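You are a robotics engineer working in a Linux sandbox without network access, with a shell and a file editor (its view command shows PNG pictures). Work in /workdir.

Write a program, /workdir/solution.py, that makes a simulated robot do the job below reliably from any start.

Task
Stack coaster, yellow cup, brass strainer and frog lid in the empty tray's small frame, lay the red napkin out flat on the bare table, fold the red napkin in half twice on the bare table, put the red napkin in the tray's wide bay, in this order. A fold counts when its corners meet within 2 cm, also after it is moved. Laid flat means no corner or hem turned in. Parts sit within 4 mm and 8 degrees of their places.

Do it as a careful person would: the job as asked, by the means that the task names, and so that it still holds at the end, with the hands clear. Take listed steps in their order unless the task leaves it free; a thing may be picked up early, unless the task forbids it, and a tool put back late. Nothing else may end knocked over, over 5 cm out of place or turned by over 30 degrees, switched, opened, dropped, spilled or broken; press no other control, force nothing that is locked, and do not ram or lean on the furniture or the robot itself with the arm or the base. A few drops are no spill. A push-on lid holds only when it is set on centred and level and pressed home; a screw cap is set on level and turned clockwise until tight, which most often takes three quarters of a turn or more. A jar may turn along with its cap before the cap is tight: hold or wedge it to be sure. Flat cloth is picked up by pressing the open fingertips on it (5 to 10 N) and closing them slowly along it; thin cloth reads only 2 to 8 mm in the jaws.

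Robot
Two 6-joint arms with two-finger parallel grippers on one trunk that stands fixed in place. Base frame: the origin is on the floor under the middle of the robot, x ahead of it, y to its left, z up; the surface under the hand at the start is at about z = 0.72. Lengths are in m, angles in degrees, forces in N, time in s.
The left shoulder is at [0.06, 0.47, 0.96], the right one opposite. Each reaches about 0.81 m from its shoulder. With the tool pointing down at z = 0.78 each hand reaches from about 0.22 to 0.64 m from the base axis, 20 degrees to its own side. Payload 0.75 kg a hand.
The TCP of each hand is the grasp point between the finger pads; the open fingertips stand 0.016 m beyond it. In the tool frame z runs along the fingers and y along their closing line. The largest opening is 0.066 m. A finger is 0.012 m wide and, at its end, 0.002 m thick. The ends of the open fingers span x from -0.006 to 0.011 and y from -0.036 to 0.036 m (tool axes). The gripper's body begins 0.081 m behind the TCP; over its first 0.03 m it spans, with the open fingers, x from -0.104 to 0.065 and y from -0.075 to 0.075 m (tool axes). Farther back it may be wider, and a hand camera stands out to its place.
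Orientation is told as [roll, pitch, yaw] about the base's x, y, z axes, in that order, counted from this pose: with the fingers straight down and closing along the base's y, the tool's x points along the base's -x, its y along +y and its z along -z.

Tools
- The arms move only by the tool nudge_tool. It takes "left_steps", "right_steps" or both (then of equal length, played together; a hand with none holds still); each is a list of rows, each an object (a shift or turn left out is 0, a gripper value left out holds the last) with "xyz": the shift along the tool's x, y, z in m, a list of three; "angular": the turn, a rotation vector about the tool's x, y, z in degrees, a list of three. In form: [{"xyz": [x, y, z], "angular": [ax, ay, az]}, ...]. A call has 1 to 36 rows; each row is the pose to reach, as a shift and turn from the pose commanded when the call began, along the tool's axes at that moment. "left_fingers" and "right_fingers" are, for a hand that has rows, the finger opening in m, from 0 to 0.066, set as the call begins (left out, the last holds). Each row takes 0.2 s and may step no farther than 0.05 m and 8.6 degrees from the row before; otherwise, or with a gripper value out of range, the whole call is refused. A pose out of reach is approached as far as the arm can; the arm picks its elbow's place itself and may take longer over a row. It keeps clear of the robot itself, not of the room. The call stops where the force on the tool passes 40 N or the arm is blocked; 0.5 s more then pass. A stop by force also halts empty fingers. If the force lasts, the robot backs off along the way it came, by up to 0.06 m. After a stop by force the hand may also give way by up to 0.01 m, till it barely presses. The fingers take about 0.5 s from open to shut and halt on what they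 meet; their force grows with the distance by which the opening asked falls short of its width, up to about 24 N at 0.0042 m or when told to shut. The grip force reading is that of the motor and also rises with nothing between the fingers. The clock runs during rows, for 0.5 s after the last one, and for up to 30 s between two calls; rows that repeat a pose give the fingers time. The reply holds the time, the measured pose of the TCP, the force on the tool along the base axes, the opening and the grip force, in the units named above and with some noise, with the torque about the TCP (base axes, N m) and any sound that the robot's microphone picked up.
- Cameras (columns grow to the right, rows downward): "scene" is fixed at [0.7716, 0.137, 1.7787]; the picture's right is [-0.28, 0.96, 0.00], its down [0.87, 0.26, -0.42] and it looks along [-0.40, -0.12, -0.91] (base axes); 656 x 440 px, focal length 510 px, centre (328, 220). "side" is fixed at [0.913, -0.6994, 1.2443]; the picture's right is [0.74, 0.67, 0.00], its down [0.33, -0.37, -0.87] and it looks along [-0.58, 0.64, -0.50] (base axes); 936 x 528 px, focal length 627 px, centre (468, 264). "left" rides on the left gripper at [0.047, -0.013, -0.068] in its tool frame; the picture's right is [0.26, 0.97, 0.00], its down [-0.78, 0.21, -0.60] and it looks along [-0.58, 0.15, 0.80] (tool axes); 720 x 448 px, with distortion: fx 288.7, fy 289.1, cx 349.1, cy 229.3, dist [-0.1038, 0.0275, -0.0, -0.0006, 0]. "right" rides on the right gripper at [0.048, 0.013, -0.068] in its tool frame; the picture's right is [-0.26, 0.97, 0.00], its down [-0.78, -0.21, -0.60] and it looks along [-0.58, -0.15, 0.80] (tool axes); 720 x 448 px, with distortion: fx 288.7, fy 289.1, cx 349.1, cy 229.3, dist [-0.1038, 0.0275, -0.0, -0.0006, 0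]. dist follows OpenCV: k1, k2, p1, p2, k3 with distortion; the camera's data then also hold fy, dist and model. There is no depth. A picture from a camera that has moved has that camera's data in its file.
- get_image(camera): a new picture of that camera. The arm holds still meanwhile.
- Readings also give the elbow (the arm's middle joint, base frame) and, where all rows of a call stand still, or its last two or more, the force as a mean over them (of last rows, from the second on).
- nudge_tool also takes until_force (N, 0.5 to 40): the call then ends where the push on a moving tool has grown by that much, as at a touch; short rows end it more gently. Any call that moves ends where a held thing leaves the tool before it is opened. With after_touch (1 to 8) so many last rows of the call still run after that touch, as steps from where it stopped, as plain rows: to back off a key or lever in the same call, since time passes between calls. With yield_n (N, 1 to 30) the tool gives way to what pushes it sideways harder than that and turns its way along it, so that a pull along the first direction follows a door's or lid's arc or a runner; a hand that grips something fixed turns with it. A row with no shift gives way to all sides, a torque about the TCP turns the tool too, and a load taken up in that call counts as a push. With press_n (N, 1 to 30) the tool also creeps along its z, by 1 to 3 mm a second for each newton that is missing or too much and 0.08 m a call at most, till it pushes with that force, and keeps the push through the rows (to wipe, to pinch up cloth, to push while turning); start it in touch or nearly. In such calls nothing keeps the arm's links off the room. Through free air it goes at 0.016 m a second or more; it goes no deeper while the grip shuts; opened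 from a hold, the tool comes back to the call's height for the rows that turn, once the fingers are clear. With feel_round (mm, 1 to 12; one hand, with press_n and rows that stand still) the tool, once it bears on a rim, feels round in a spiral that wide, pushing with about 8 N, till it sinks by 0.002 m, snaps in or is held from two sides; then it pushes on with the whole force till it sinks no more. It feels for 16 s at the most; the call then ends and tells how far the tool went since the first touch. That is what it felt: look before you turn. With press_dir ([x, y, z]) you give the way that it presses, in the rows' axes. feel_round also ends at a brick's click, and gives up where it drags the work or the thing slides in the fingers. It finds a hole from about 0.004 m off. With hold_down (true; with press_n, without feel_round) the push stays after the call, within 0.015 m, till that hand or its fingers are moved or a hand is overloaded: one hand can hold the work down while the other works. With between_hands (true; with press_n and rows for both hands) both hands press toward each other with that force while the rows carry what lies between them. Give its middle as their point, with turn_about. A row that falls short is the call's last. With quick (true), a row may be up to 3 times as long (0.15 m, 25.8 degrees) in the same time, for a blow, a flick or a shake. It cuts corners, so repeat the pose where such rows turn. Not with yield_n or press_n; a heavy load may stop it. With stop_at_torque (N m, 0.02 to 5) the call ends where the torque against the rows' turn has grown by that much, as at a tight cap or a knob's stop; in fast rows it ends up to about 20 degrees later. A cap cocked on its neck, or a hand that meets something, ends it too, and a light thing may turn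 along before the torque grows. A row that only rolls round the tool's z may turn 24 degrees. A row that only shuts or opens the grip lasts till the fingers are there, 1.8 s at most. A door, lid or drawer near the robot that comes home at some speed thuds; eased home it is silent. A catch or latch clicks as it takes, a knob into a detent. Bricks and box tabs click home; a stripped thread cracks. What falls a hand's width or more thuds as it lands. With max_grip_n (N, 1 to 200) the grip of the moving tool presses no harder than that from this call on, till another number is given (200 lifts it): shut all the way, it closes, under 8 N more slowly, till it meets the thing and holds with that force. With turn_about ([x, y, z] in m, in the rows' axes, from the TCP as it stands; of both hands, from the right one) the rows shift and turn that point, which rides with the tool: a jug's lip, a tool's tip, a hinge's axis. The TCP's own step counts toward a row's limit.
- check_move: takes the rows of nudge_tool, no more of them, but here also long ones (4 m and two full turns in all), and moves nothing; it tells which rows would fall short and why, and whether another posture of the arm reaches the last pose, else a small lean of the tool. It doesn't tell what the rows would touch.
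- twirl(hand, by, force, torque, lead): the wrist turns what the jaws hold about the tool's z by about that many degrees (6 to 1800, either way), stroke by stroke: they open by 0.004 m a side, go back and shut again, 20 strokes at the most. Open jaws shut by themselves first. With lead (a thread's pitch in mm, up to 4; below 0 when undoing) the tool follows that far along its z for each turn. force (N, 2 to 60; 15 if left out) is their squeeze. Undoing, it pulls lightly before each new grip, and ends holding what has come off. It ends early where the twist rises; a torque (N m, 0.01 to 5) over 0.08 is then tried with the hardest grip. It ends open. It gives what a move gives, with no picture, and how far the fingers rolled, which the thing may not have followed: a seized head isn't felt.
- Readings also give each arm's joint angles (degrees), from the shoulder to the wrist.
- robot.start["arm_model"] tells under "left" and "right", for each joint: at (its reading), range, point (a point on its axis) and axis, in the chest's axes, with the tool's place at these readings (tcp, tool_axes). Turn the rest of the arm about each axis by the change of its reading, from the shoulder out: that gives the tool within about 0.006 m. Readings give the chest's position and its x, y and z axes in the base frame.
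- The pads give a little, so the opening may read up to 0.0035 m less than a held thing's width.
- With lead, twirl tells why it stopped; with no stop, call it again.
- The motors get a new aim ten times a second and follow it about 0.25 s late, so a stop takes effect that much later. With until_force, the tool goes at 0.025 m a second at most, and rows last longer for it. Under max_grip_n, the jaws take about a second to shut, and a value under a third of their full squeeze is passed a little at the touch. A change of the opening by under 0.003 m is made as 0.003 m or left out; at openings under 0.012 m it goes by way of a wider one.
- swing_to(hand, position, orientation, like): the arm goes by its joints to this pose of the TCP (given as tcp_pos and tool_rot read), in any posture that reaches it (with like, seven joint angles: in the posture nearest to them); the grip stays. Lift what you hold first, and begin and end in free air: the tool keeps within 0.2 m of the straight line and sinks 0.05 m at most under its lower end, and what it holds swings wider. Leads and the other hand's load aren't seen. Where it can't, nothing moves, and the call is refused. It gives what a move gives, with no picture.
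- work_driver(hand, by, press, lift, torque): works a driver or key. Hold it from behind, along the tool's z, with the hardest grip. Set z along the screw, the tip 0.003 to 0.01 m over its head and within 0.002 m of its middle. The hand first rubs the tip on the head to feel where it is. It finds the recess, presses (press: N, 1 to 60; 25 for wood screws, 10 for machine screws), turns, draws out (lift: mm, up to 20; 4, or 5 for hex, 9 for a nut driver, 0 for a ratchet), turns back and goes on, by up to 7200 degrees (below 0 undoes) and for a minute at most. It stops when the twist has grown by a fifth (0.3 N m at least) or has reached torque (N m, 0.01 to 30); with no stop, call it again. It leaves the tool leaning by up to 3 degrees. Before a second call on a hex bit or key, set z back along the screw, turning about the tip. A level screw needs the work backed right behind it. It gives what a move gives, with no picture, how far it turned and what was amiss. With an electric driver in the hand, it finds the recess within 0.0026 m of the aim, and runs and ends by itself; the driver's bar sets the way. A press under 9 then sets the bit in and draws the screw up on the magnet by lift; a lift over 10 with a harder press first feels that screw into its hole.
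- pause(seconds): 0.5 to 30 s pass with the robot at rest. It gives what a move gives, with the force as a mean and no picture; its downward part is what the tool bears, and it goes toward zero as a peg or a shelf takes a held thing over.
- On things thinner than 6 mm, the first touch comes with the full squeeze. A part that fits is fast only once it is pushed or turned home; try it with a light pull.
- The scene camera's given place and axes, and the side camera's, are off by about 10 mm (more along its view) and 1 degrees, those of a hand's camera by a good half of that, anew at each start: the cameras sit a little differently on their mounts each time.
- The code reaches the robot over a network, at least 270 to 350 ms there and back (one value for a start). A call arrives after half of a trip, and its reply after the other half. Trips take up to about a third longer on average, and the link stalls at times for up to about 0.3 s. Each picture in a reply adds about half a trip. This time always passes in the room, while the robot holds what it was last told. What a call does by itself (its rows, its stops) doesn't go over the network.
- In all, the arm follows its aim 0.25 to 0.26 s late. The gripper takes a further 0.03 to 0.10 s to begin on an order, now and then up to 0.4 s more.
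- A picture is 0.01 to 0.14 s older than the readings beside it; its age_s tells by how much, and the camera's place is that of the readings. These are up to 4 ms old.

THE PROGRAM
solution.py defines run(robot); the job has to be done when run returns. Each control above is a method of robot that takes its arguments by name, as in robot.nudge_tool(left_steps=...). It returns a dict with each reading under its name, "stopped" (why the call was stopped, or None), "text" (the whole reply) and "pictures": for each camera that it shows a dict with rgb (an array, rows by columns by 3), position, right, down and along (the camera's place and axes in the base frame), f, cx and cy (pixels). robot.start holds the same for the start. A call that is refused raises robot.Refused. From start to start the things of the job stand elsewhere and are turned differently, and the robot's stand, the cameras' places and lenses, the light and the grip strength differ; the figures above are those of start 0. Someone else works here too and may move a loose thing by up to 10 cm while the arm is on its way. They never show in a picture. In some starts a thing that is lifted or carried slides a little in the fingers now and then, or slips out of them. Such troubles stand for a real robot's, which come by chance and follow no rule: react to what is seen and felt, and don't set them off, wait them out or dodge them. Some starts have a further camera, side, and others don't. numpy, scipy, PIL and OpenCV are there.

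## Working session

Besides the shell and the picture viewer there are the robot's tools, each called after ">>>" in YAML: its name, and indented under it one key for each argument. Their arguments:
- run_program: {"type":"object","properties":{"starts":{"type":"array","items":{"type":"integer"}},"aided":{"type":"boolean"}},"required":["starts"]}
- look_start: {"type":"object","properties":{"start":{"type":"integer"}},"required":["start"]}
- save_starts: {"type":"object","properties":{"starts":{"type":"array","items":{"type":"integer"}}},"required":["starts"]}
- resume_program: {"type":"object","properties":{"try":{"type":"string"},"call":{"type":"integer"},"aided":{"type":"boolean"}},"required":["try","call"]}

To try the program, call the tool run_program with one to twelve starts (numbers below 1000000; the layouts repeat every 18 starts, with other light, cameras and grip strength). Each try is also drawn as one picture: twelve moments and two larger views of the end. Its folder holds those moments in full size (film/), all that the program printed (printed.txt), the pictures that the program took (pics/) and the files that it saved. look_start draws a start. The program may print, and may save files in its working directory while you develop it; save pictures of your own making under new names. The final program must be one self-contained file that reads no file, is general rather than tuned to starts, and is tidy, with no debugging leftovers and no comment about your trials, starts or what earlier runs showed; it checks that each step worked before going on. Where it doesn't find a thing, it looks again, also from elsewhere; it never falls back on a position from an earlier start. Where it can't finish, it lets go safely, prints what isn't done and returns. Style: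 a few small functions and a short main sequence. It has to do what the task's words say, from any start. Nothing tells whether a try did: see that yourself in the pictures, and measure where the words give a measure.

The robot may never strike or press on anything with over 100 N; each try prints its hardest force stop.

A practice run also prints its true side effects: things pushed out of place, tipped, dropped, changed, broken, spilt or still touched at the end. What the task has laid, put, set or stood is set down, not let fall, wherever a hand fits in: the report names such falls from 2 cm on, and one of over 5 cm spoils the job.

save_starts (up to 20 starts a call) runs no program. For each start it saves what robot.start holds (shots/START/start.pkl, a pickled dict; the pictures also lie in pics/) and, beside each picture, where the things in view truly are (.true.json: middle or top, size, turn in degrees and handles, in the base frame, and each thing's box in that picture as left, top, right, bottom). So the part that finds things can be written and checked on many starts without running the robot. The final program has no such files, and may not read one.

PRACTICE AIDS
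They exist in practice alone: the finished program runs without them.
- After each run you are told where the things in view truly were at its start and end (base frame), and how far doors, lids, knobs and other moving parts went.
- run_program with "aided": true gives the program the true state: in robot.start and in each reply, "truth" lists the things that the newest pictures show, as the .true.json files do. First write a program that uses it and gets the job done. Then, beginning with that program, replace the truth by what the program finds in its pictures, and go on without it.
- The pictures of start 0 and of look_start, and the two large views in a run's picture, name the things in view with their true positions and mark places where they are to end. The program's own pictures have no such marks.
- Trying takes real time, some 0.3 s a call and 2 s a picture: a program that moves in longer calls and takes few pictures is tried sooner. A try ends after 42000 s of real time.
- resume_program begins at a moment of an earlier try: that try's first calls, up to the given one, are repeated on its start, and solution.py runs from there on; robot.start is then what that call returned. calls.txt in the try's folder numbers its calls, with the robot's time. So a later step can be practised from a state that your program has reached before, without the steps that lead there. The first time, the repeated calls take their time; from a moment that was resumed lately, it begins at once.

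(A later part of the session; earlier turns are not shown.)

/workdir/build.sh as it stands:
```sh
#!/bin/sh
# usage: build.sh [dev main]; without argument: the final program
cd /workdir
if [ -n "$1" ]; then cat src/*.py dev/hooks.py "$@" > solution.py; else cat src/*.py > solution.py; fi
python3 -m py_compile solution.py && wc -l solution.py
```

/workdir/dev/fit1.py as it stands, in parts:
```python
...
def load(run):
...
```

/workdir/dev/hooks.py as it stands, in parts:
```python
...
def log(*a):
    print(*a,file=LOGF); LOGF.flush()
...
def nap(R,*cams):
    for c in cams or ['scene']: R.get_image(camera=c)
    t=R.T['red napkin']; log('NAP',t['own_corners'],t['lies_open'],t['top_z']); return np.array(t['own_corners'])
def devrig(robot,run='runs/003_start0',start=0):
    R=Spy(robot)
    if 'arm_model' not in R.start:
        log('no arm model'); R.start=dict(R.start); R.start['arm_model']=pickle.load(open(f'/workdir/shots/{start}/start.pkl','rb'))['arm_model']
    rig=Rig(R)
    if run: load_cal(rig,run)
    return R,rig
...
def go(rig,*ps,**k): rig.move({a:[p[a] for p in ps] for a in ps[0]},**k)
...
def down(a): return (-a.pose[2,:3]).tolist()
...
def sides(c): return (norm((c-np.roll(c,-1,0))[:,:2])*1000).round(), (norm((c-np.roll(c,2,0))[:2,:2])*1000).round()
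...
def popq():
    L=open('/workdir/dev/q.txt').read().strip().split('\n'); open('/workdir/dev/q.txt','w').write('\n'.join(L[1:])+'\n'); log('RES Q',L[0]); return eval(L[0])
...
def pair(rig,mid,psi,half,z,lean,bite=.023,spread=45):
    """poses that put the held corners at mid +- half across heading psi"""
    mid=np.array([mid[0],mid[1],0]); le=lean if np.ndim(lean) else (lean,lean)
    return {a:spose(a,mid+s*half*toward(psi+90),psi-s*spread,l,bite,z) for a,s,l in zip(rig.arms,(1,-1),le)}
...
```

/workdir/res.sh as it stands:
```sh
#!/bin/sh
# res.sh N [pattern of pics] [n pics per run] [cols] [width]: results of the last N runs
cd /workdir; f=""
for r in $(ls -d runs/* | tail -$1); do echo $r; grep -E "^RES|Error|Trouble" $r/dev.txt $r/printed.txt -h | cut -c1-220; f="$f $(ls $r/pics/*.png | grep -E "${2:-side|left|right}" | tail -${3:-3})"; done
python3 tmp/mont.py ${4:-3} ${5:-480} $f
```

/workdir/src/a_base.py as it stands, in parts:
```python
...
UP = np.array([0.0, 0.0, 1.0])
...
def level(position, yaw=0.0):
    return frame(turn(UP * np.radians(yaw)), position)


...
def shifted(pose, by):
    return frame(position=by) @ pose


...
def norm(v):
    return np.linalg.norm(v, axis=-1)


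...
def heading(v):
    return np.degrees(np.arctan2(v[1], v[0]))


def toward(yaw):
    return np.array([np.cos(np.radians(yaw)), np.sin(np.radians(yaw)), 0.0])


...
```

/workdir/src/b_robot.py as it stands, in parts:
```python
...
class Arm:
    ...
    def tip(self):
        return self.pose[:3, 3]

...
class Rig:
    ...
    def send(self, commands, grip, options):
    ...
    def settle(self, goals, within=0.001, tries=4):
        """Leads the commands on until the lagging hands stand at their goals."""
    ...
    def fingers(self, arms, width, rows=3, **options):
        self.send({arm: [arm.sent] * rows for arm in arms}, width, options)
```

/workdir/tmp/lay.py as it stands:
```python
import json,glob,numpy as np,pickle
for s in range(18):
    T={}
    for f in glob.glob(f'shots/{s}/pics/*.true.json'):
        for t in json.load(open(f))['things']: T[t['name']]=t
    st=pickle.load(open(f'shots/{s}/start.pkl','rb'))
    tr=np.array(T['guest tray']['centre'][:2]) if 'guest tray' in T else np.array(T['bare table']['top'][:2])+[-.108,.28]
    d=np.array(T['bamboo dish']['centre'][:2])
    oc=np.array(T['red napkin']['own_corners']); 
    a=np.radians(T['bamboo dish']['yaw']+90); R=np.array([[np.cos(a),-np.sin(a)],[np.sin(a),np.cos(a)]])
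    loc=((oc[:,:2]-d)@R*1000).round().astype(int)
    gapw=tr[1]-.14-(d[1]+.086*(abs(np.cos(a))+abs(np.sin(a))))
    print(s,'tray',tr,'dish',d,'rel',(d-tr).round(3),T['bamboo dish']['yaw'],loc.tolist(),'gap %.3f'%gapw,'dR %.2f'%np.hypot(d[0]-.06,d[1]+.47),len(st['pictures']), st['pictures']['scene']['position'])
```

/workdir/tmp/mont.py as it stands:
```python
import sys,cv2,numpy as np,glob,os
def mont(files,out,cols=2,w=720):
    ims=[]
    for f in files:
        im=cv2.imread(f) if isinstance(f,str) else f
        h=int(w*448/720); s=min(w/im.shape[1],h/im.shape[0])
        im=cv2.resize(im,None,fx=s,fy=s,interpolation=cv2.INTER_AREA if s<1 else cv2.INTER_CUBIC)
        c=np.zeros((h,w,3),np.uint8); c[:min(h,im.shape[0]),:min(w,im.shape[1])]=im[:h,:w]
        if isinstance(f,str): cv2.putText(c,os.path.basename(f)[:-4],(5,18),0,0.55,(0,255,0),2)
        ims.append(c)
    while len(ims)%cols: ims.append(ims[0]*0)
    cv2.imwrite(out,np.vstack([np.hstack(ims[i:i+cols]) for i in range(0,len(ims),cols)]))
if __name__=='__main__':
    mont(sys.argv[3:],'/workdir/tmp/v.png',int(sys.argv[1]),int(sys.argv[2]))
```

```bash
cd /workdir && cat runs/043_start0/dev.txt | cut -c1-260; cat runs/043_start0/calls.txt | tail -45 | cut -c1-140; nproc; free -g
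```

```text
#1 t=229.2 rt=235 26 {} l:[0.3174, 0.124, 0.749][-1.5, -11.1, -41.6] F[1.3, -1.3, 2.7] w0.0019 r:[0.3132, -0.1178, 0.7479][2.0, -12.4, 39.6] F[1.7, 1.3, 4.2] w0.0016  
#2 pic {'camera': 'scene'}
NAP [[0.565, 0.16, 0.731], [0.305, 0.134, 0.738], [0.313, -0.121, 0.73], [0.581, -0.113, 0.732]] 0.94 0.74
#3 t=230.9 rt=241 1 {'left_fingers': 0.045, 'right_fingers': 0.045} l:[0.3165, 0.1238, 0.7482][-1.5, -11.2, -41.8] F[0.8, -0.9, 3.6] w0.0451 r:[0.3132, -0.1186, 0.7469][1.7, -12.4, 39.5] F[-0.1, -0.4, 3.0] w0.0454  ['left_mean force: [1.08, -0.95, 3.35]', 'rig
#4 t=232.2 rt=245 2 {} l:[0.3123, 0.1278, 0.7933][-1.2, -10.1, -41.8] F[3.5, -4.2, -5.6] w0.0451 r:[0.3075, -0.1216, 0.7897][1.6, -10.9, 39.8] F[1.4, 2.2, -5.4] w0.0454  
#5 pic {'camera': 'side'}
NAP [[0.566, 0.159, 0.732], [0.305, 0.141, 0.721], [0.315, -0.127, 0.721], [0.581, -0.113, 0.731]] 0.95 0.734
RES (array([262., 268., 266., 272.]), array([381., 375.]))
#6 t=233.9 rt=247 2 {'left_fingers': 0.05, 'right_fingers': 0.05} l:[0.3224, 0.1323, 0.7687][-1.3, -10.5, -41.9] F[-2.8, 4.0, 2.8] w0.05 r:[0.3274, -0.114, 0.7667][1.9, -11.7, 39.6] F[-3.6, -5.0, 3.5] w0.0505  
#7 t=235.2 rt=248 2 {} l:[0.3217, 0.1315, 0.7676][-1.6, -10.8, -41.7] F[0.3, -2.4, 2.1] w0.05 r:[0.3261, -0.1135, 0.7641][2.1, -11.5, 39.9] F[-3.1, -4.4, 2.4] w0.0505  
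#8 t=236.7 rt=251 3 {} l:[0.3209, 0.1336, 0.7401][-1.7, -10.3, -41.8] F[-3.4, 3.1, 3.4] w0.05 r:[0.3245, -0.1155, 0.7386][2.0, -11.0, 40.3] F[-4.9, -6.7, 9.5] w0.0502  
#9 t=238.2 rt=257 3 {'press_n': 6, 'press_dir': [0.17665782557762663, 0.0011214890937789135, 0.9842716875560307]} l:[0.3211, 0.1332, 0.7397][-1.6, -10.4, -42.4] F[-7.5, 9.6, 19.3] w0.0497  ['left_mean force: [-5.91, 6.81, 13.36]', 'right_mean force: [-4.66, -6
#10 t=239.6 rt=263 2 {'press_n': 6, 'press_dir': [0.17808521565690927, -0.0005775464521668745, 0.9840148994829945], 'left_fingers': 0.0} l:[0.3149, 0.1264, 0.7396][-1.9, -10.8, -42.4] F[-6.1, -0.5, 5.1] w0.0016  ['left_mean force: [-6.04, 0.7, 5.19]', 'right_m
RES sweep left [ 2. -0. -2.] [ 2. -1. -2.] [-4. -8. -2.] w 0.0016
#11 t=241.1 rt=268 3 {'press_n': 6, 'press_dir': [0.17219614225923147, 0.00555141592747732, 0.9850470396748767]} r:[0.3246, -0.1152, 0.7386][1.9, -11.0, 40.8] F[-3.7, -5.7, 6.5] w0.0502  ['left_mean force: [-5.36, 2.17, 5.22]', 'right_mean force: [-4.85, -7.09
#12 t=243.1 rt=278 2 {'press_n': 6, 'press_dir': [0.170396641532023, 0.005432536623011465, 0.985360579737411], 'right_fingers': 0.0} r:[0.3252, -0.1133, 0.7385][2.1, -11.5, 40.0] F[-4.1, -6.5, 8.3] w0.0014  ['left_mean force: [-2.84, 2.36, 4.06]', 'right_mean 
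RES sweep right [ 2. -0. -1.] [ 2. -0. -1.] [ 3.  2. -1.] w 0.0014
#13 t=247.0 rt=297 15 {} l:[0.3989, 0.1575, 1.0264][-2.6, -11.1, -73.3] F[-4.4, 0.8, -3.3] w0.0016 r:[0.2683, -0.0485, 1.024][3.1, -9.0, 12.1] F[-3.7, -8.0, -4.8] w0.0014  
#14 pic {'camera': 'side'}
NAP [[0.429, 0.166, 0.774], [0.397, 0.166, 1.007], [0.263, -0.057, 1.014], [0.299, -0.07, 0.771]] 0.16 1.023
#15 t=251.2 rt=317 14 {} l:[0.5393, 0.0809, 0.8615][-2.6, -21.1, -72.1] F[-11.9, 7.1, 1.6] w0.0016 r:[0.4057, -0.1262, 0.8596][3.3, -10.2, 10.6] F[1.5, 1.0, 4.2] w0.0014  
#16 pic {'camera': 'side'}
NAP [[0.449, 0.151, 0.728], [0.536, 0.085, 0.839], [0.397, -0.132, 0.848], [0.328, -0.094, 0.721]] 0.5 0.857
RES free (array([0.449, 0.151, 0.728]), array([ 0.328, -0.094,  0.721])) -26.283732098066444 0.27334044706190114
#17 t=254.6 rt=332 10 {} l:[0.455, 0.1386, 0.764][-3.0, -10.0, -68.6] F[8.1, -10.3, -5.6] w0.0016 r:[0.3382, -0.0805, 0.777][3.7, -10.6, 14.2] F[3.0, 5.7, 3.2] w0.0014  
#18 pic {'camera': 'side'}
#19 pic {'camera': 'left'}
#20 pic {'camera': 'right'}
NAP [[0.443, 0.153, 0.727], [0.45, 0.146, 0.745], [0.33, -0.087, 0.766], [0.331, -0.095, 0.721]] 0.48 0.775
RES free (array([0.443, 0.153, 0.727]), array([ 0.331, -0.095,  0.721]))
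#21 t=257.6 rt=346 3 {} l:[0.4514, 0.138, 0.7547][-2.0, -11.6, -68.7] F[0.5, -5.2, 2.1] w0.0016 r:[0.3386, -0.0847, 0.752][3.0, -10.2, 14.2] F[-1.2, -0.9, 4.2] w0.0014  
#22 t=258.8 rt=351 2 {} l:[0.4511, 0.1383, 0.753][-1.7, -11.7, -68.5] F[-0.2, -5.4, 3.6] w0.0016 r:[0.3399, -0.0857, 0.7464][3.0, -10.2, 14.1] F[-0.7, 0.8, 2.7] w0.0014  
#23 t=260.1 rt=356 2 {} l:[0.451, 0.1401, 0.7507][-1.4, -11.3, -68.4] F[-0.2, -5.9, 2.4] w0.0016 r:[0.3418, -0.0853, 0.7465][3.3, -10.5, 13.9] F[-0.6, 1.0, 2.3] w0.0014  
#24 pic {'camera': 'scene'}
NAP [[0.441, 0.154, 0.728], [0.446, 0.147, 0.731], [0.333, -0.091, 0.735], [0.333, -0.096, 0.721]] 0.48 0.744
RES at [array([-1., -2.,  7.]), array([2., 3., 8.])]
#25 t=261.6 rt=364 1 {'left_fingers': 0.014, 'right_fingers': 0.014} l:[0.4611, 0.1562, 0.7486][-0.9, -10.8, -67.2] F[2.5, -1.3, 2.4] w0.0138 r:[0.3437, -0.0917, 0.7427][2.6, -9.7, 13.0] F[-0.1, 1.4, 2.5] w0.0143  ['left_mean force: [1.3, -2.14, 2.73]', 'right
#26 pic {'camera': 'scene'}
NAP [[0.442, 0.157, 0.724], [0.452, 0.154, 0.721], [0.349, -0.088, 0.722], [0.334, -0.096, 0.721]] 0.51 0.74
#27 t=264.0 rt=373 5 {} l:[0.4549, 0.1599, 0.7822][-1.9, -9.6, -67.2] F[4.6, -3.3, -5.8] w0.0138 r:[0.3407, -0.0963, 0.7784][1.4, -8.6, 13.1] F[2.6, 3.8, -6.1] w0.0143  
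#28 t=265.2 rt=374 1 {'left_fingers': 0.05, 'right_fingers': 0.05} l:[0.4554, 0.16, 0.7837][-1.9, -9.6, -67.2] F[6.7, -3.9, -6.0] w0.0497 r:[0.3402, -0.0959, 0.7789][1.6, -8.5, 13.1] F[2.8, 5.6, -5.7] w0.0505  ['left_mean force: [5.98, -4.24, -5.09]', 'right_m
#29 pic {'camera': 'left'}
#30 pic {'camera': 'right'}
NAP [[0.442, 0.157, 0.724], [0.453, 0.154, 0.721], [0.33, -0.077, 0.728], [0.334, -0.096, 0.721]] 0.51 0.739
#31 t=268.6 rt=379 8 {} l:[0.306, 0.1543, 0.9107][-2.1, 1.1, -37.4] F[6.1, -6.6, -2.7] w0.0497 r:[0.2372, -0.2111, 0.8874][1.8, -0.9, 40.4] F[3.8, 6.9, -2.9] w0.0505  
#32 pic {'camera': 'scene'}
#33 pic {'camera': 'side'}
NAP [[0.442, 0.157, 0.724], [0.453, 0.154, 0.721], [0.33, -0.077, 0.728], [0.334, -0.096, 0.721]] 0.51 0.739
RES err [11. -3. -3.] [-4. 19.  7.]
133 202.8 s nudge_tool
134 203.2 s get_image
135 205.4 s nudge_tool
136 206.7 s nudge_tool
137 208.2 s nudge_tool
138 209.6 s nudge_tool
139 209.9 s get_image
140 216.2 s nudge_tool
141 216.5 s get_image
142 218.1 s nudge_tool
143 222.6 s nudge_tool
144 222.9 s get_image
145 229.2 s nudge_tool
146 229.5 s get_image
147 230.9 s nudge_tool
148 232.2 s nudge_tool
149 232.5 s get_image
150 233.9 s nudge_tool
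151 235.2 s nudge_tool
152 236.7 s nudge_tool
153 238.2 s nudge_tool
154 239.6 s nudge_tool
155 241.1 s nudge_tool
156 243.1 s nudge_tool
157 247.0 s nudge_tool
158 247.3 s get_image
159 251.2 s nudge_tool
160 251.6 s get_image
161 254.6 s nudge_tool
162 254.9 s get_image
163 255.4 s get_image
164 255.9 s get_image
165 257.6 s nudge_tool
166 258.8 s nudge_tool
167 260.1 s nudge_tool
168 260.4 s get_image
169 261.6 s nudge_tool
170 261.9 s get_image
171 264.0 s nudge_tool
172 265.2 s nudge_tool
173 265.5 s get_image
174 266.0 s get_image
175 268.6 s nudge_tool
176 269.0 s get_image
177 269.5 s get_image
2
               total        used        free      shared  buff/cache   available
Mem:               3           0           3           0           0           3
Swap:              0           0           0
```

```bash
cd /workdir && ls runs/043_start0/pics | tail -20; cat runs/042_start0/solution.py | sed -n '/^def run/,$p'; cat dev/x1.py; python3 tmp/lay.py 2>/dev/null | head -30
```

```text
194_side.json
194_side.png
196_side.json
196_side.png
197_left.json
197_left.png
198_right.json
198_right.png
203_scene.json
203_scene.png
205_scene.json
205_scene.png
208_left.json
208_left.png
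209_right.json
209_right.png
211_scene.json
211_scene.png
212_side.json
212_side.png
def run(robot):
    R,rig=devrig(robot); L,A=rig.arms
    rig.fingers([L],.05,1,max_grip_n=200)
    c=nap(R); mid=np.array([.401,-.297,c[0,2]]); d=unit(mid-c[0])
    g=tpinch(R,rig,A,c[0]+d*.04,heading(-d),0,.04,7,.005)
    rig.move({A:[shifted(g,UP*.05),hand_pose([.39,-.16,.775],115,10),hand_pose([.43,.04,.76],95,32),hand_pose([.435,.07,.73],95,35)]},speed=.1)
    rig.send({A:[A.sent]*3},None,dict(press_n=5,press_dir=down(A))); rig.send({A:[A.sent]*1},.05,dict(press_n=5,press_dir=down(A)))
    rig.move({A:[hand_pose([.42,.04,.82],95,30),hand_pose([.25,-.25,.90],45,0)]},speed=.18); c=nap(R,'scene')
    if not sweep(R,rig,{L:spose(L,c[1],heading(diag(c,1)),10,.023)},pic=True): return
    rig.move({L:[shifted(L.aim,UP*.04),spose(L,[.31,.08],-45,10,.023,.035)]},speed=.1); c=nap(R,'scene')
    if not sweep(R,rig,{A:spose(A,c[2],heading(diag(c,2)),0,.023)},pic=True): return
    rig.move({A:[shifted(A.aim,UP*.04)]},speed=.08)
    P=lambda x,z,l,h=.135:pair(rig,[x,0],0,h,z,l)
    go(rig,P(.37,.15,15,.125),P(.49,.31,45),P(.59,.30,55),speed=.14); nap(R,'side')
    go(rig,P(.55,.22,45),P(.34,.03,10),P(.30,.015,10),P(.295,.003,10),speed=.1); nap(R)
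    rig.fingers([L,A],.045,2)
    go(rig,P(.295,.06,10)); c=nap(R,'left','right','side'); log('RES',sides(c))
def run(robot):
    R=Spy(robot); rig=Rig(R); load_cal(rig,'runs/003_start0'); L=rig.left
    T=R.T; tray=np.array(T['guest tray']['centre']); spot=tray+[0,-.0915,0]
    z=0.006
    for name,gz,seat,lean in [('wooden coaster',.003,.006,15),('yellow guest cup',.025,.020,15),('brass strainer',.021,.046,0),('frog lid',.003,.071,0)]:
        R.get_image(camera='scene'); t=T[name]; c=np.array(t['centre'])
        yaw=wrap(t['yaw']+90,180) if 'coaster' in name else heading(c-L.shoulder)
        if 'coaster' in name and yaw>60: yaw-=180
        if 'coaster' in name: lean=0
        g=hand_pose(at_height(c,gz),yaw,lean)
        if 'coaster' in name:
            g=hand_pose(at_height(c,gz),74,0)
        rig.move({L:[shifted(g,UP*.13),shifted(g,UP*.06)]},grip=OPEN); rig.settle({L:shifted(g,UP*.06)}); R.get_image(camera='left')
        rig.move({L:[shifted(g,UP*.004)]},speed=.06); rig.settle({L:g}); log('at',L.tip-g[:3,3]); R.get_image(camera='left')
        rig.fingers([L],0,max_grip_n=15); R.get_image(camera='left')
        p=hand_pose(at_height(spot,gz+seat),0,lean)
        rig.move({L:[shifted(g,UP*.12),shifted(p,UP*.08),shifted(p,UP*.035)]},speed=.12); rig.settle({L:shifted(p,UP*.035)}); R.get_image(camera='left')
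        rig.move({L:[shifted(p,UP*.004)]},speed=.04); rig.settle({L:p},tries=2); log('at',L.tip-p[:3,3]); R.get_image(camera='left')
        rig.fingers([L],OPEN); rig.move({L:[shifted(p,UP*.06)]},speed=.08); R.get_image(camera='left'); log(T[name])
        rig.move({L:[shifted(p,UP*.12)]})
    rig.move({L:[hand_pose([.22,.35,.95])]}); R.get_image(camera='scene')
    pickle.dump((robot.start,R.pics),open('log.pkl','wb'))
0 tray [0.385 0.32 ] dish [ 0.401 -0.297] rel [ 0.016 -0.617] -86.0 [[-78, 75], [-83, -62], [75, -73], [71, 77]] gap 0.385 dR 0.38 4 [0.7716 0.137  1.7787]
1 tray [0.385 0.32 ] dish [ 0.41  -0.265] rel [ 0.025 -0.585] -77.0 [[-78, 75], [-83, -63], [74, -75], [71, 76]] gap 0.342 dR 0.41 4 [0.6186 0.021  1.8307]
2 tray [0.485 0.37 ] dish [ 0.53  -0.273] rel [ 0.045 -0.643] -83.0 [[-78, 75], [-83, -62], [75, -74], [71, 77]] gap 0.407 dR 0.51 4 [0.5064 0.3018 1.8268]
3 tray [0.435 0.37 ] dish [ 0.471 -0.211] rel [ 0.036 -0.581] -82.0 [[-77, 75], [-84, -62], [74, -75], [71, 76]] gap 0.344 dR 0.49 4 [0.5909 0.1019 1.8466]
4 tray [0.385 0.32 ] dish [ 0.427 -0.33 ] rel [ 0.042 -0.65 ] -101.0 [[-79, 74], [-83, -63], [75, -74], [71, 77]] gap 0.409 dR 0.39 4 [ 0.6167 -0.033   1.8215]
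5 tray [0.385 0.42 ] dish [ 0.419 -0.262] rel [ 0.034 -0.682] -97.0 [[-79, 75], [-84, -63], [74, -75], [70, 76]] gap 0.446 dR 0.41 4 [0.8378 0.1539 2.1508]
6 tray [0.335 0.32 ] dish [ 0.421 -0.285] rel [ 0.086 -0.605] -80.0 [[-78, 76], [-83, -63], [74, -74], [70, 77]] gap 0.365 dR 0.41 4 [ 0.6861 -0.0755  2.1533]
7 tray [0.385 0.32 ] dish [ 0.5   -0.269] rel [ 0.115 -0.589] -127.0 [[-79, 75], [-83, -63], [75, -73], [70, 78]] gap 0.329 dR 0.48 4 [0.792  0.3446 1.8796]
8 tray [0.385 0.32 ] dish [ 0.464 -0.354] rel [ 0.079 -0.674] -92.0 [[-79, 74], [-84, -63], [75, -73], [70, 77]] gap 0.445 dR 0.42 4 [ 0.1378 -0.2885  2.0934]
9 tray [0.385 0.22 ] dish [ 0.458 -0.387] rel [ 0.073 -0.607] -98.0 [[-78, 76], [-84, -61], [74, -74], [71, 76]] gap 0.370 dR 0.41 4 [0.6076 0.0439 1.7842]
10 tray [0.385 0.22 ] dish [ 0.441 -0.404] rel [ 0.056 -0.624] -108.0 [[-78, 76], [-84, -62], [74, -74], [71, 77]] gap 0.376 dR 0.39 4 [ 0.4494 -0.2535  1.7831]
11 tray [0.385 0.42 ] dish [ 0.475 -0.173] rel [ 0.09  -0.593] -110.0 [[-78, 75], [-82, -63], [75, -74], [71, 77]] gap 0.343 dR 0.51 4 [ 0.5793 -0.1073  1.8256]
12 tray [0.485 0.42 ] dish [ 0.609 -0.19 ] rel [ 0.124 -0.61 ] -68.0 [[-79, 75], [-83, -64], [75, -74], [71, 76]] gap 0.358 dR 0.62 4 [0.7095 0.1049 1.8168]
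13 tray [0.385 0.42 ] dish [ 0.496 -0.188] rel [ 0.111 -0.608] -87.0 [[-78, 75], [-83, -63], [74, -75], [71, 75]] gap 0.378 dR 0.52 4 [0.7897 0.2897 2.153 ]
14 tray [0.385 0.42 ] dish [ 0.387 -0.203] rel [ 0.002 -0.623] -94.0 [[-77, 76], [-84, -62], [74, -75], [72, 75]] gap 0.391 dR 0.42 4 [0.7839 0.4008 2.1344]
15 tray [0.435 0.37 ] dish [ 0.486 -0.223] rel [ 0.051 -0.593] -99.0 [[-79, 75], [-83, -64], [76, -74], [71, 76]] gap 0.355 dR 0.49 4 [ 0.6176 -0.1333  1.8159]
16 tray [0.335 0.27 ] dish [ 0.447 -0.345] rel [ 0.112 -0.615] -90.0 [[-78, 75], [-83, -63], [75, -74], [71, 77]] gap 0.389 dR 0.41 4 [ 0.5559 -0.1841  1.7914]
17 tray [0.335 0.37 ] dish [ 0.325 -0.312] rel [-0.01  -0.682] -102.0 [[-78, 74], [-83, -64], [75, -74], [71, 76]] gap 0.440 dR 0.31 4 [ 0.3643 -0.1144  1.8344]
```

```bash
cd /workdir && python3 tmp/mont.py 3 600 runs/043_start0/pics/{197_left,198_right,203_scene,208_left,209_right,212_side}.png
```

```text
(no output)
```

View /workdir/tmp/v.png

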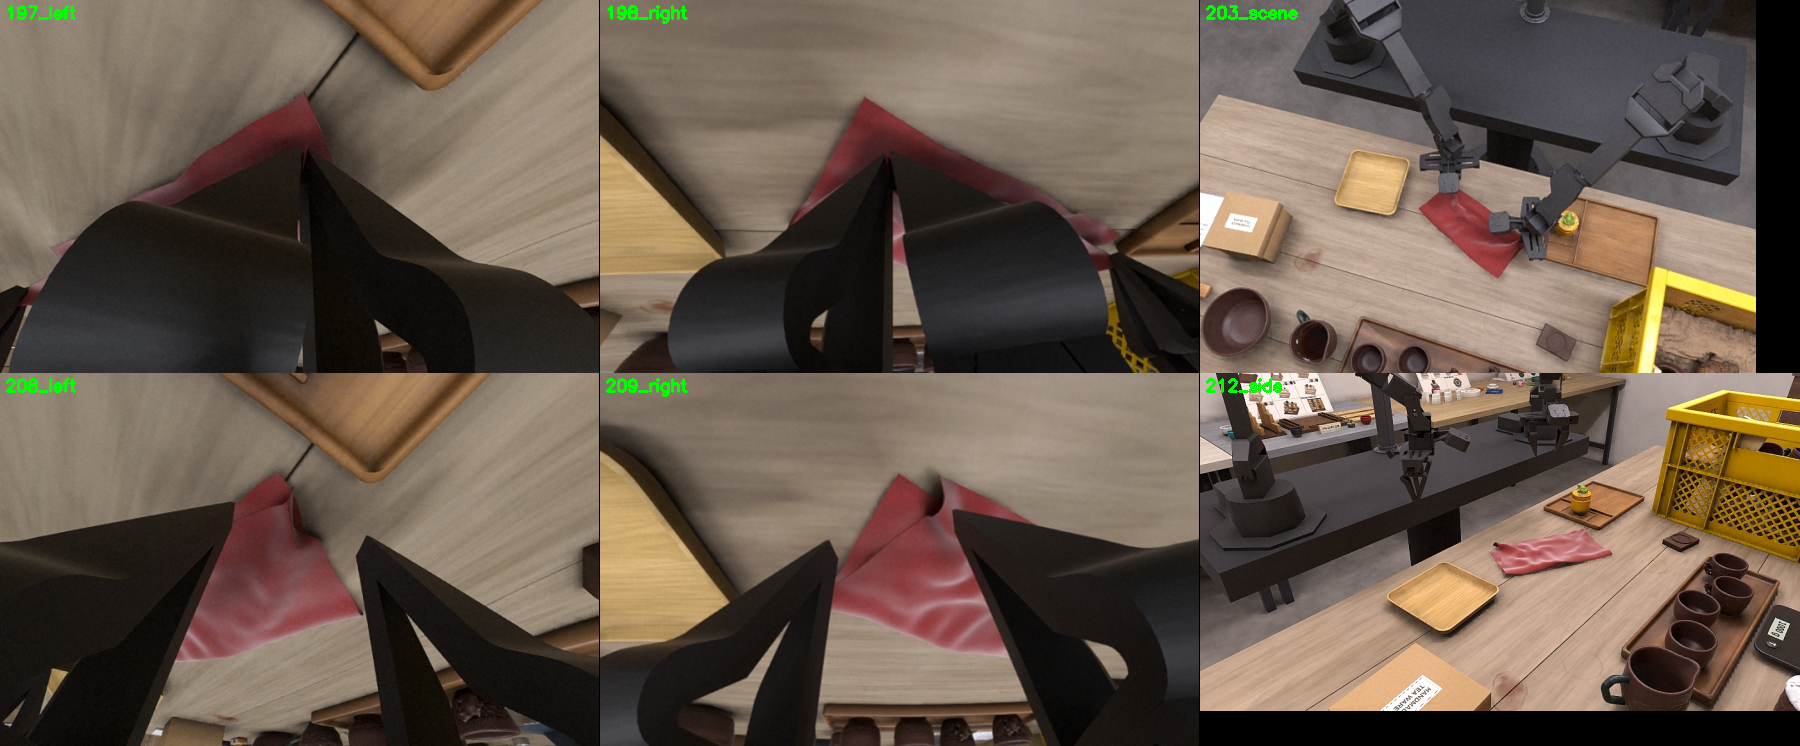

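View /workdir/start0/pics/000_scene.png

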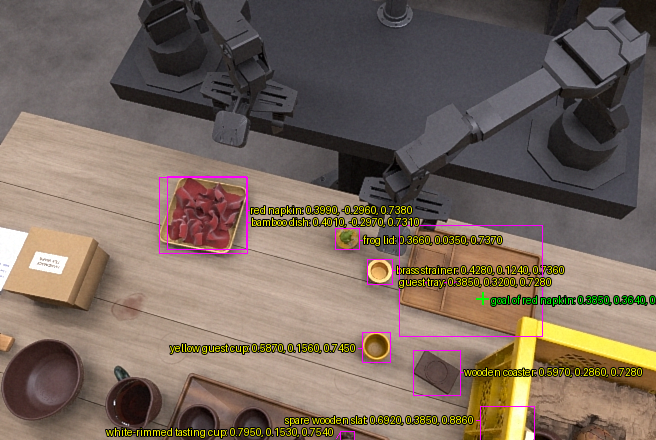

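```bash
cd /workdir && python3 - <<'E'
import json
t=json.load(open('shots/0/pics/000_scene.true.json'))
for x in t['things']:
    if any(k in x['name'] for k in('napkin','tray','coaster','goal')): print(x)
print([k for k in t if k!='things'])
for k in t:
    if k!='things': print(k,t[k])
E
cat runs/043_start0/printed.txt | tail -30; ls runs/043_start0
```

```text
{'name': 'wooden coaster', 'centre': [0.597, 0.286, 0.728], 'size': [0.054, 0.08, 0.017], 'yaw': 164.0, 'tilt': 0, 'foot_top_z': [0.72, 0.737], 'box': [413, 350, 460, 395]}
{'name': 'red napkin', 'centre': [0.399, -0.296, 0.738], 'corners': [[0.481, -0.365, 0.725], [0.466, -0.215, 0.73], [0.32, -0.225, 0.735], [0.323, -0.365, 0.748]], 'top_z': 0.766, 'own_corners': [[0.318, -0.228, 0.749], [0.323, -0.365, 0.748], [0.481, -0.365, 0.725], [0.466, -0.215, 0.73]], 'lies_open': 0.31, 'box': [167, 176, 246, 249]}
{'name': "tray's wide bay", 'top': [0.385, 0.364, 0.726], 'size': [0.178, 0.176], 'yaw': -90.0}
{'name': 'guest tray', 'centre': [0.385, 0.32, 0.728], 'size': [0.28, 0.19, 0.016], 'yaw': -90.0, 'tilt': 0, 'foot_top_z': [0.72, 0.736], 'box': [399, 225, 542, 336]}
['time_s']
time_s 0.0
calls.txt
dev.txt
film
film.png
pics
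printed.txt
solution.py
```

```bash
cd /workdir && cat > dev/x4.py <<'E'
def run(robot):
    R,rig=devrig(robot); L,A=rig.arms
    q=popq(); c=nap(R)
    T=(c[0],c[3]); mid=(T[0]+T[1])/2*[1,1,0]; psi=heading(T[0]-T[1])-90; H=norm(T[0]-T[1])/2
    P=lambda z:pair(rig,mid+toward(psi)*q['fwd'],psi,H-q['inn'],z,10)
    go(rig,P(.025),speed=.05); rig.settle(P(.025),.002,1)
    go(rig,{a:shifted(a.aim,UP*(g[2,3]-a.tip[2])) for a,g in P(q['z']).items()},speed=.04)
    c=nap(R); log('RES at',[((a.tip-g[:3,3])*1000).round() for a,g in P(0).items()],norm(L.read[:3,3]-A.read[:3,3]))
    E=lambda c:[((c[i]-c[j])@level([0,0,0],psi)[:3,:3]*1000).round() for i,j in((1,0),(2,3))]
    log('RES held',E(c))
    if q['press']:
        for a in rig.arms:
            rig.send({a:[a.sent]*3},None,dict(press_n=q['press'],press_dir=down(a))); rig.send({a:[a.sent]*1},q['w'],dict(press_n=q['press'],press_dir=down(a)))
    else: rig.fingers(rig.arms,q['w'],1)
    log('RES open',E(nap(R)))
    go(rig,{a:shifted(a.aim,UP*.05) for a in rig.arms},speed=.06); c=nap(R,'left','right'); log('RES err',E(c),sides(c))
E
cat > dev/q.txt <<'E'
dict(fwd=0,inn=.008,z=.002,press=0,w=.045)
dict(fwd=0,inn=.008,z=.002,press=4,w=.045)
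dict(fwd=.008,inn=.013,z=.002,press=0,w=.045)
E
./build.sh dev/x4.py
```

```text
442 solution.py
```

>>> resume_program:
  try: "043_start0"
  call: 164
  aided: true

```text
start 0: the program ran to its end; ended at 266 s after 10 calls; force stops 0; side effects: cup lotus was pushed out of place; dish frog was pushed out of place; cup carved was pushed out of place; picture: runs/044_start0/film.png
truly, at the start (base frame, m): wooden coaster middle [0.597, 0.286, 0.728], turned 164.0 degrees; yellow guest cup middle [0.587, 0.156, 0.745], turned 103.0 degrees; brass strainer middle [0.428, 0.124, 0.736], turned 94.0 degrees; frog lid middle [0.366, 0.035, 0.737], turned -45.0 degrees; red napkin middle [0.399, -0.296, 0.738], its own corners [[0.318, -0.228, 0.749], [0.323, -0.365, 0.748], [0.481, -0.365, 0.725], [0.466, -0.215, 0.73]], 31% lying open; bare table top [0.493, 0.04, 0.72], turned -90.0 degrees; tray's wide bay top [0.385, 0.364, 0.726], turned -90.0 degrees; guest tray middle [0.385, 0.32, 0.728], turned -90.0 degrees; bamboo dish middle [0.401, -0.297, 0.731], turned -86.0 degrees; spare wooden slat middle [0.692, 0.385, 0.886], turned -90.0 degrees; white-rimmed tasting cup middle [0.795, 0.153, 0.754], turned -160.0 degrees
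truly, at the end (base frame, m): wooden coaster middle [0.665, 0.268, 0.728], turned 167.0 degrees; yellow guest cup middle [0.387, 0.229, 0.751], turned 134.0 degrees; brass strainer middle [0.387, 0.229, 0.77], turned 136.0 degrees; frog lid middle [0.387, 0.228, 0.797], turned 10.0 degrees; red napkin middle [0.445, 0.002, 0.724], its own corners [[0.442, 0.155, 0.724], [0.449, 0.151, 0.723], [0.327, -0.082, 0.728], [0.332, -0.097, 0.721]], 51% lying open; bare table top [0.493, 0.04, 0.72], turned -90.0 degrees; tray's wide bay top [0.385, 0.364, 0.726], turned -90.0 degrees; guest tray middle [0.385, 0.32, 0.728], turned -90.0 degrees; bamboo dish middle [0.402, -0.297, 0.731], turned -86.0 degrees; white-rimmed tasting cup middle [0.795, 0.153, 0.754], turned -160.0 degrees; spare wooden slat middle [0.688, 0.399, 0.885], turned -92.0 degrees; pitted tasting cup middle [0.827, 0.057, 0.756], turned 175.0 degrees; moss-glazed tasting cup middle [0.799, -0.031, 0.754], turned 150.0 degrees; wooden tea tray middle [0.815, 0.015, 0.73], turned -91.0 degrees; white tea cup middle [0.697, 0.472, 0.872], turned 143.0 degrees; two-frog rock figurine middle [0.775, 0.433, 0.823], turned -92.0 degrees
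truly, parts that move: tea scale tare button slides from 0 (shut) to 2 (open) mm: -0 at the start, -0 to -0 on the way, -0 at the end
```

>>> resume_program:
  try: "043_start0"
  call: 164
  aided: true

```text
start 0: the program ran to its end; ended at 271 s after 13 calls; force stops 0; side effects: cup lotus was pushed out of place; dish frog was pushed out of place; cup carved was pushed out of place; picture: runs/045_start0/film.png
truly, at the start (base frame, m): wooden coaster middle [0.597, 0.286, 0.728], turned 164.0 degrees; yellow guest cup middle [0.587, 0.156, 0.745], turned 103.0 degrees; brass strainer middle [0.428, 0.124, 0.736], turned 94.0 degrees; frog lid middle [0.366, 0.035, 0.737], turned -45.0 degrees; red napkin middle [0.399, -0.296, 0.738], its own corners [[0.318, -0.228, 0.749], [0.323, -0.365, 0.748], [0.481, -0.365, 0.725], [0.466, -0.215, 0.73]], 31% lying open; bare table top [0.493, 0.04, 0.72], turned -90.0 degrees; tray's wide bay top [0.385, 0.364, 0.726], turned -90.0 degrees; guest tray middle [0.385, 0.32, 0.728], turned -90.0 degrees; bamboo dish middle [0.401, -0.297, 0.731], turned -86.0 degrees; spare wooden slat middle [0.692, 0.385, 0.886], turned -90.0 degrees; white-rimmed tasting cup middle [0.795, 0.153, 0.754], turned -160.0 degrees
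truly, at the end (base frame, m): wooden coaster middle [0.665, 0.268, 0.728], turned 167.0 degrees; yellow guest cup middle [0.387, 0.229, 0.751], turned 134.0 degrees; brass strainer middle [0.387, 0.229, 0.77], turned 136.0 degrees; frog lid middle [0.387, 0.228, 0.797], turned 10.0 degrees; red napkin middle [0.444, -0.002, 0.723], its own corners [[0.438, 0.152, 0.723], [0.441, 0.146, 0.723], [0.33, -0.091, 0.728], [0.337, -0.106, 0.721]], 51% lying open; bare table top [0.493, 0.04, 0.72], turned -90.0 degrees; tray's wide bay top [0.385, 0.364, 0.726], turned -90.0 degrees; guest tray middle [0.385, 0.32, 0.728], turned -90.0 degrees; bamboo dish middle [0.402, -0.297, 0.731], turned -86.0 degrees; white-rimmed tasting cup middle [0.795, 0.153, 0.754], turned -160.0 degrees; spare wooden slat middle [0.688, 0.399, 0.885], turned -92.0 degrees; pitted tasting cup middle [0.827, 0.057, 0.756], turned 175.0 degrees; moss-glazed tasting cup middle [0.799, -0.031, 0.754], turned 150.0 degrees; wooden tea tray middle [0.815, 0.015, 0.73], turned -91.0 degrees; white tea cup middle [0.697, 0.472, 0.872], turned 143.0 degrees; two-frog rock figurine middle [0.775, 0.433, 0.823], turned -92.0 degrees
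```

>>> resume_program:
  try: "043_start0"
  call: 164
  aided: true

```text
start 0: the program ran to its end; ended at 267 s after 10 calls; force stops 0; side effects: cup lotus was pushed out of place; dish frog was pushed out of place; cup carved was pushed out of place; picture: runs/046_start0/film.png
truly, at the start (base frame, m): wooden coaster middle [0.597, 0.286, 0.728], turned 164.0 degrees; yellow guest cup middle [0.587, 0.156, 0.745], turned 103.0 degrees; brass strainer middle [0.428, 0.124, 0.736], turned 94.0 degrees; frog lid middle [0.366, 0.035, 0.737], turned -45.0 degrees; red napkin middle [0.399, -0.296, 0.738], its own corners [[0.318, -0.228, 0.749], [0.323, -0.365, 0.748], [0.481, -0.365, 0.725], [0.466, -0.215, 0.73]], 31% lying open; bare table top [0.493, 0.04, 0.72], turned -90.0 degrees; tray's wide bay top [0.385, 0.364, 0.726], turned -90.0 degrees; guest tray middle [0.385, 0.32, 0.728], turned -90.0 degrees; bamboo dish middle [0.401, -0.297, 0.731], turned -86.0 degrees; spare wooden slat middle [0.692, 0.385, 0.886], turned -90.0 degrees; white-rimmed tasting cup middle [0.795, 0.153, 0.754], turned -160.0 degrees
truly, at the end (base frame, m): wooden coaster middle [0.665, 0.268, 0.728], turned 167.0 degrees; yellow guest cup middle [0.387, 0.229, 0.751], turned 134.0 degrees; brass strainer middle [0.387, 0.229, 0.77], turned 136.0 degrees; frog lid middle [0.387, 0.228, 0.797], turned 10.0 degrees; red napkin middle [0.446, 0.001, 0.724], its own corners [[0.443, 0.155, 0.724], [0.456, 0.149, 0.721], [0.333, -0.08, 0.73], [0.33, -0.095, 0.721]], 50% lying open; bare table top [0.493, 0.04, 0.72], turned -90.0 degrees; tray's wide bay top [0.385, 0.364, 0.726], turned -90.0 degrees; guest tray middle [0.385, 0.32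, 0.728], turned -90.0 degrees; bamboo dish middle [0.402, -0.297, 0.731], turned -86.0 degrees; white-rimmed tasting cup middle [0.795, 0.153, 0.754], turned -160.0 degrees; spare wooden slat middle [0.688, 0.399, 0.885], turned -92.0 degrees; moss-glazed tasting cup middle [0.799, -0.031, 0.754], turned 150.0 degrees; pitted tasting cup middle [0.827, 0.057, 0.756], turned 175.0 degrees; wooden tea tray middle [0.815, 0.015, 0.73], turned -91.0 degrees; white tea cup middle [0.697, 0.472, 0.872], turned 143.0 degrees; two-frog rock figurine middle [0.775, 0.433, 0.823], turned -92.0 degrees
```

```bash
cd /workdir && ./res.sh 3 'left|right' 2 2 600
```

```text
runs/044_start0
RES Q dict(fwd=0,inn=.008,z=.002,press=0,w=.045)
RES at [array([ 4.,  1., 15.]), array([-1., -2.,  2.])] 0.24101297853646686
RES held [array([10., -8., 11.]), array([-1.,  8.,  8.])]
RES open [array([ 8., -1., -1.]), array([-11.,  12.,   7.])]
RES err [array([ 8., -1., -1.]), array([-11.,  12.,   7.])] (array([  8., 263.,  16., 275.]), array([263., 274.]))
runs/045_start0
RES Q dict(fwd=0,inn=.008,z=.002,press=4,w=.045)
RES at [array([ 5.,  1., 16.]), array([ 0., -2.,  3.])] 0.24017854962136725
RES held [array([10., -8., 13.]), array([0., 7., 9.])]
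RES open [array([ 5., -4.,  0.]), array([-15.,  12.,   7.])]
RES err [array([ 5., -4.,  0.]), array([-13.,  11.,   7.])] (array([  7., 262.,  17., 277.]), array([266., 273.]))
runs/046_start0
RES Q dict(fwd=.008,inn=.013,z=.002,press=0,w=.045)
RES at [array([ 6.,  2., 15.]), array([-0., -3.,  2.])] 0.23297732004958682
RES held [array([ 18., -11.,  11.]), array([ 9., 12.,  8.])]
RES open [array([14., -0., -3.]), array([-3., 15.,  9.])]
RES err [array([14., -0., -3.]), array([-3., 15.,  9.])] (array([ 14., 260.,  15., 274.]), array([259., 275.]))
```

View /workdir/tmp/v.png

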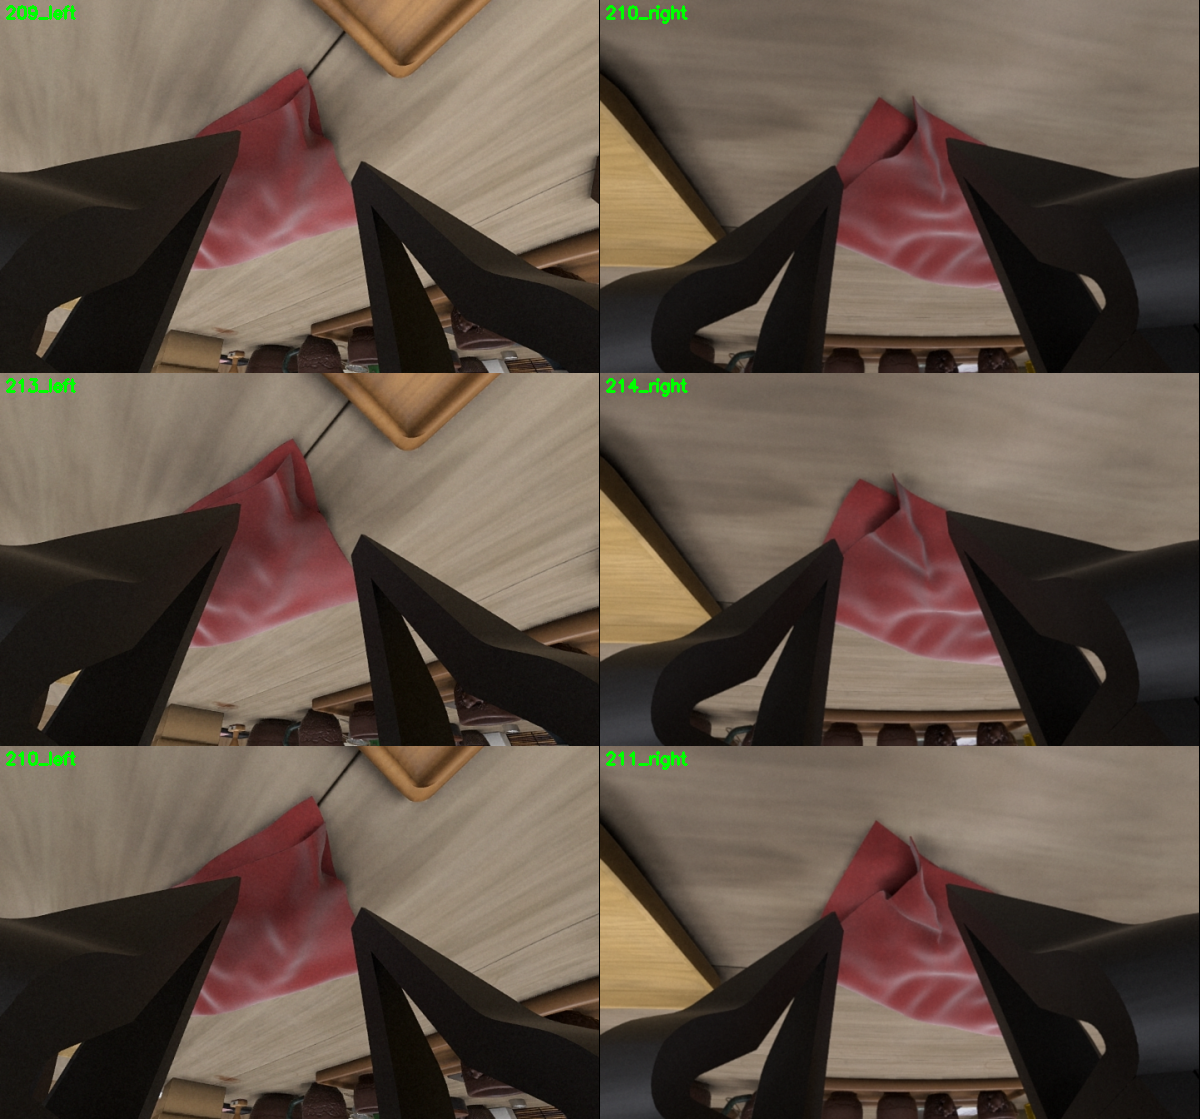

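```bash
cd /workdir && python3 - <<'E'
import cv2,numpy as np
fs=['runs/044_start0/pics/210_right.png','runs/045_start0/pics/214_right.png','runs/046_start0/pics/211_right.png','runs/043_start0/pics/209_right.png']
ims=[cv2.resize(cv2.imread(f)[70:260,260:460],None,fx=4,fy=4,interpolation=cv2.INTER_CUBIC) for f in fs]
im=np.vstack([np.hstack(ims[:2]),np.hstack(ims[2:])])
im=(255*(im/255.)**.7).astype(np.uint8)
cv2.imwrite('tmp/v.png',cv2.resize(im,None,fx=.7,fy=.7))
E
cat runs/044_start0/dev.txt | cut -c1-230
```

```text
RES Q dict(fwd=0,inn=.008,z=.002,press=0,w=.045)
#1 pic {'camera': 'scene'}
NAP [[0.443, 0.153, 0.727], [0.449, 0.147, 0.745], [0.33, -0.087, 0.765], [0.331, -0.095, 0.721]] 0.48 0.775
#2 t=257.9 rt=141 2 {} l:[0.449, 0.138, 0.7681][-1.5, -11.4, -66.3] F[7.8, -9.0, -6.0] w0.0016 r:[0.3398, -0.0837, 0.7599][2.3, -9.6, 15.6] F[-5.0, -5.0, 2.5] w0.0014  
#3 t=259.1 rt=146 2 {} l:[0.4494, 0.1385, 0.7686][-1.3, -11.3, -66.1] F[-1.5, 0.1, -4.0] w0.0016 r:[0.3435, -0.0824, 0.7617][2.6, -9.4, 15.9] F[-3.8, -4.1, 2.8] w0.0014  
#4 t=260.5 rt=152 3 {} l:[0.4526, 0.136, 0.7579][-0.7, -12.2, -66.3] F[-5.3, 2.4, 2.9] w0.0016 r:[0.3427, -0.0829, 0.7399][2.7, -9.3, 16.0] F[-3.3, -3.7, 4.0] w0.0014  
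#5 pic {'camera': 'scene'}
NAP [[0.442, 0.154, 0.727], [0.448, 0.143, 0.738], [0.334, -0.089, 0.729], [0.332, -0.097, 0.721]] 0.48 0.752
RES at [array([ 4.,  1., 15.]), array([-1., -2.,  2.])] 0.24101297853646686
RES held [array([10., -8., 11.]), array([-1.,  8.,  8.])]
#6 t=262.8 rt=160 1 {'left_fingers': 0.045, 'right_fingers': 0.045} l:[0.4567, 0.1406, 0.7577][-0.7, -12.3, -65.8] F[-3.0, 2.5, 2.8] w0.0454 r:[0.3445, -0.0833, 0.7395][2.7, -9.5, 15.5] F[-2.8, -3.9, 2.7] w0.0451  ['left_mean forc
#7 pic {'camera': 'scene'}
NAP [[0.442, 0.155, 0.724], [0.449, 0.151, 0.723], [0.327, -0.082, 0.728], [0.332, -0.097, 0.721]] 0.51 0.737
RES open [array([ 8., -1., -1.]), array([-11.,  12.,   7.])]
#8 t=265.1 rt=167 5 {} l:[0.4522, 0.1435, 0.7925][-1.4, -11.2, -65.6] F[3.8, -2.1, -5.4] w0.0454 r:[0.3418, -0.0867, 0.7745][1.5, -8.1, 15.5] F[-1.0, 0.5, -5.9] w0.0451  
#9 pic {'camera': 'left'}
#10 pic {'camera': 'right'}
NAP [[0.442, 0.155, 0.724], [0.449, 0.151, 0.723], [0.327, -0.082, 0.728], [0.332, -0.097, 0.721]] 0.51 0.737
RES err [array([ 8., -1., -1.]), array([-11.,  12.,   7.])] (array([  8., 263.,  16., 275.]), array([263., 274.]))
```

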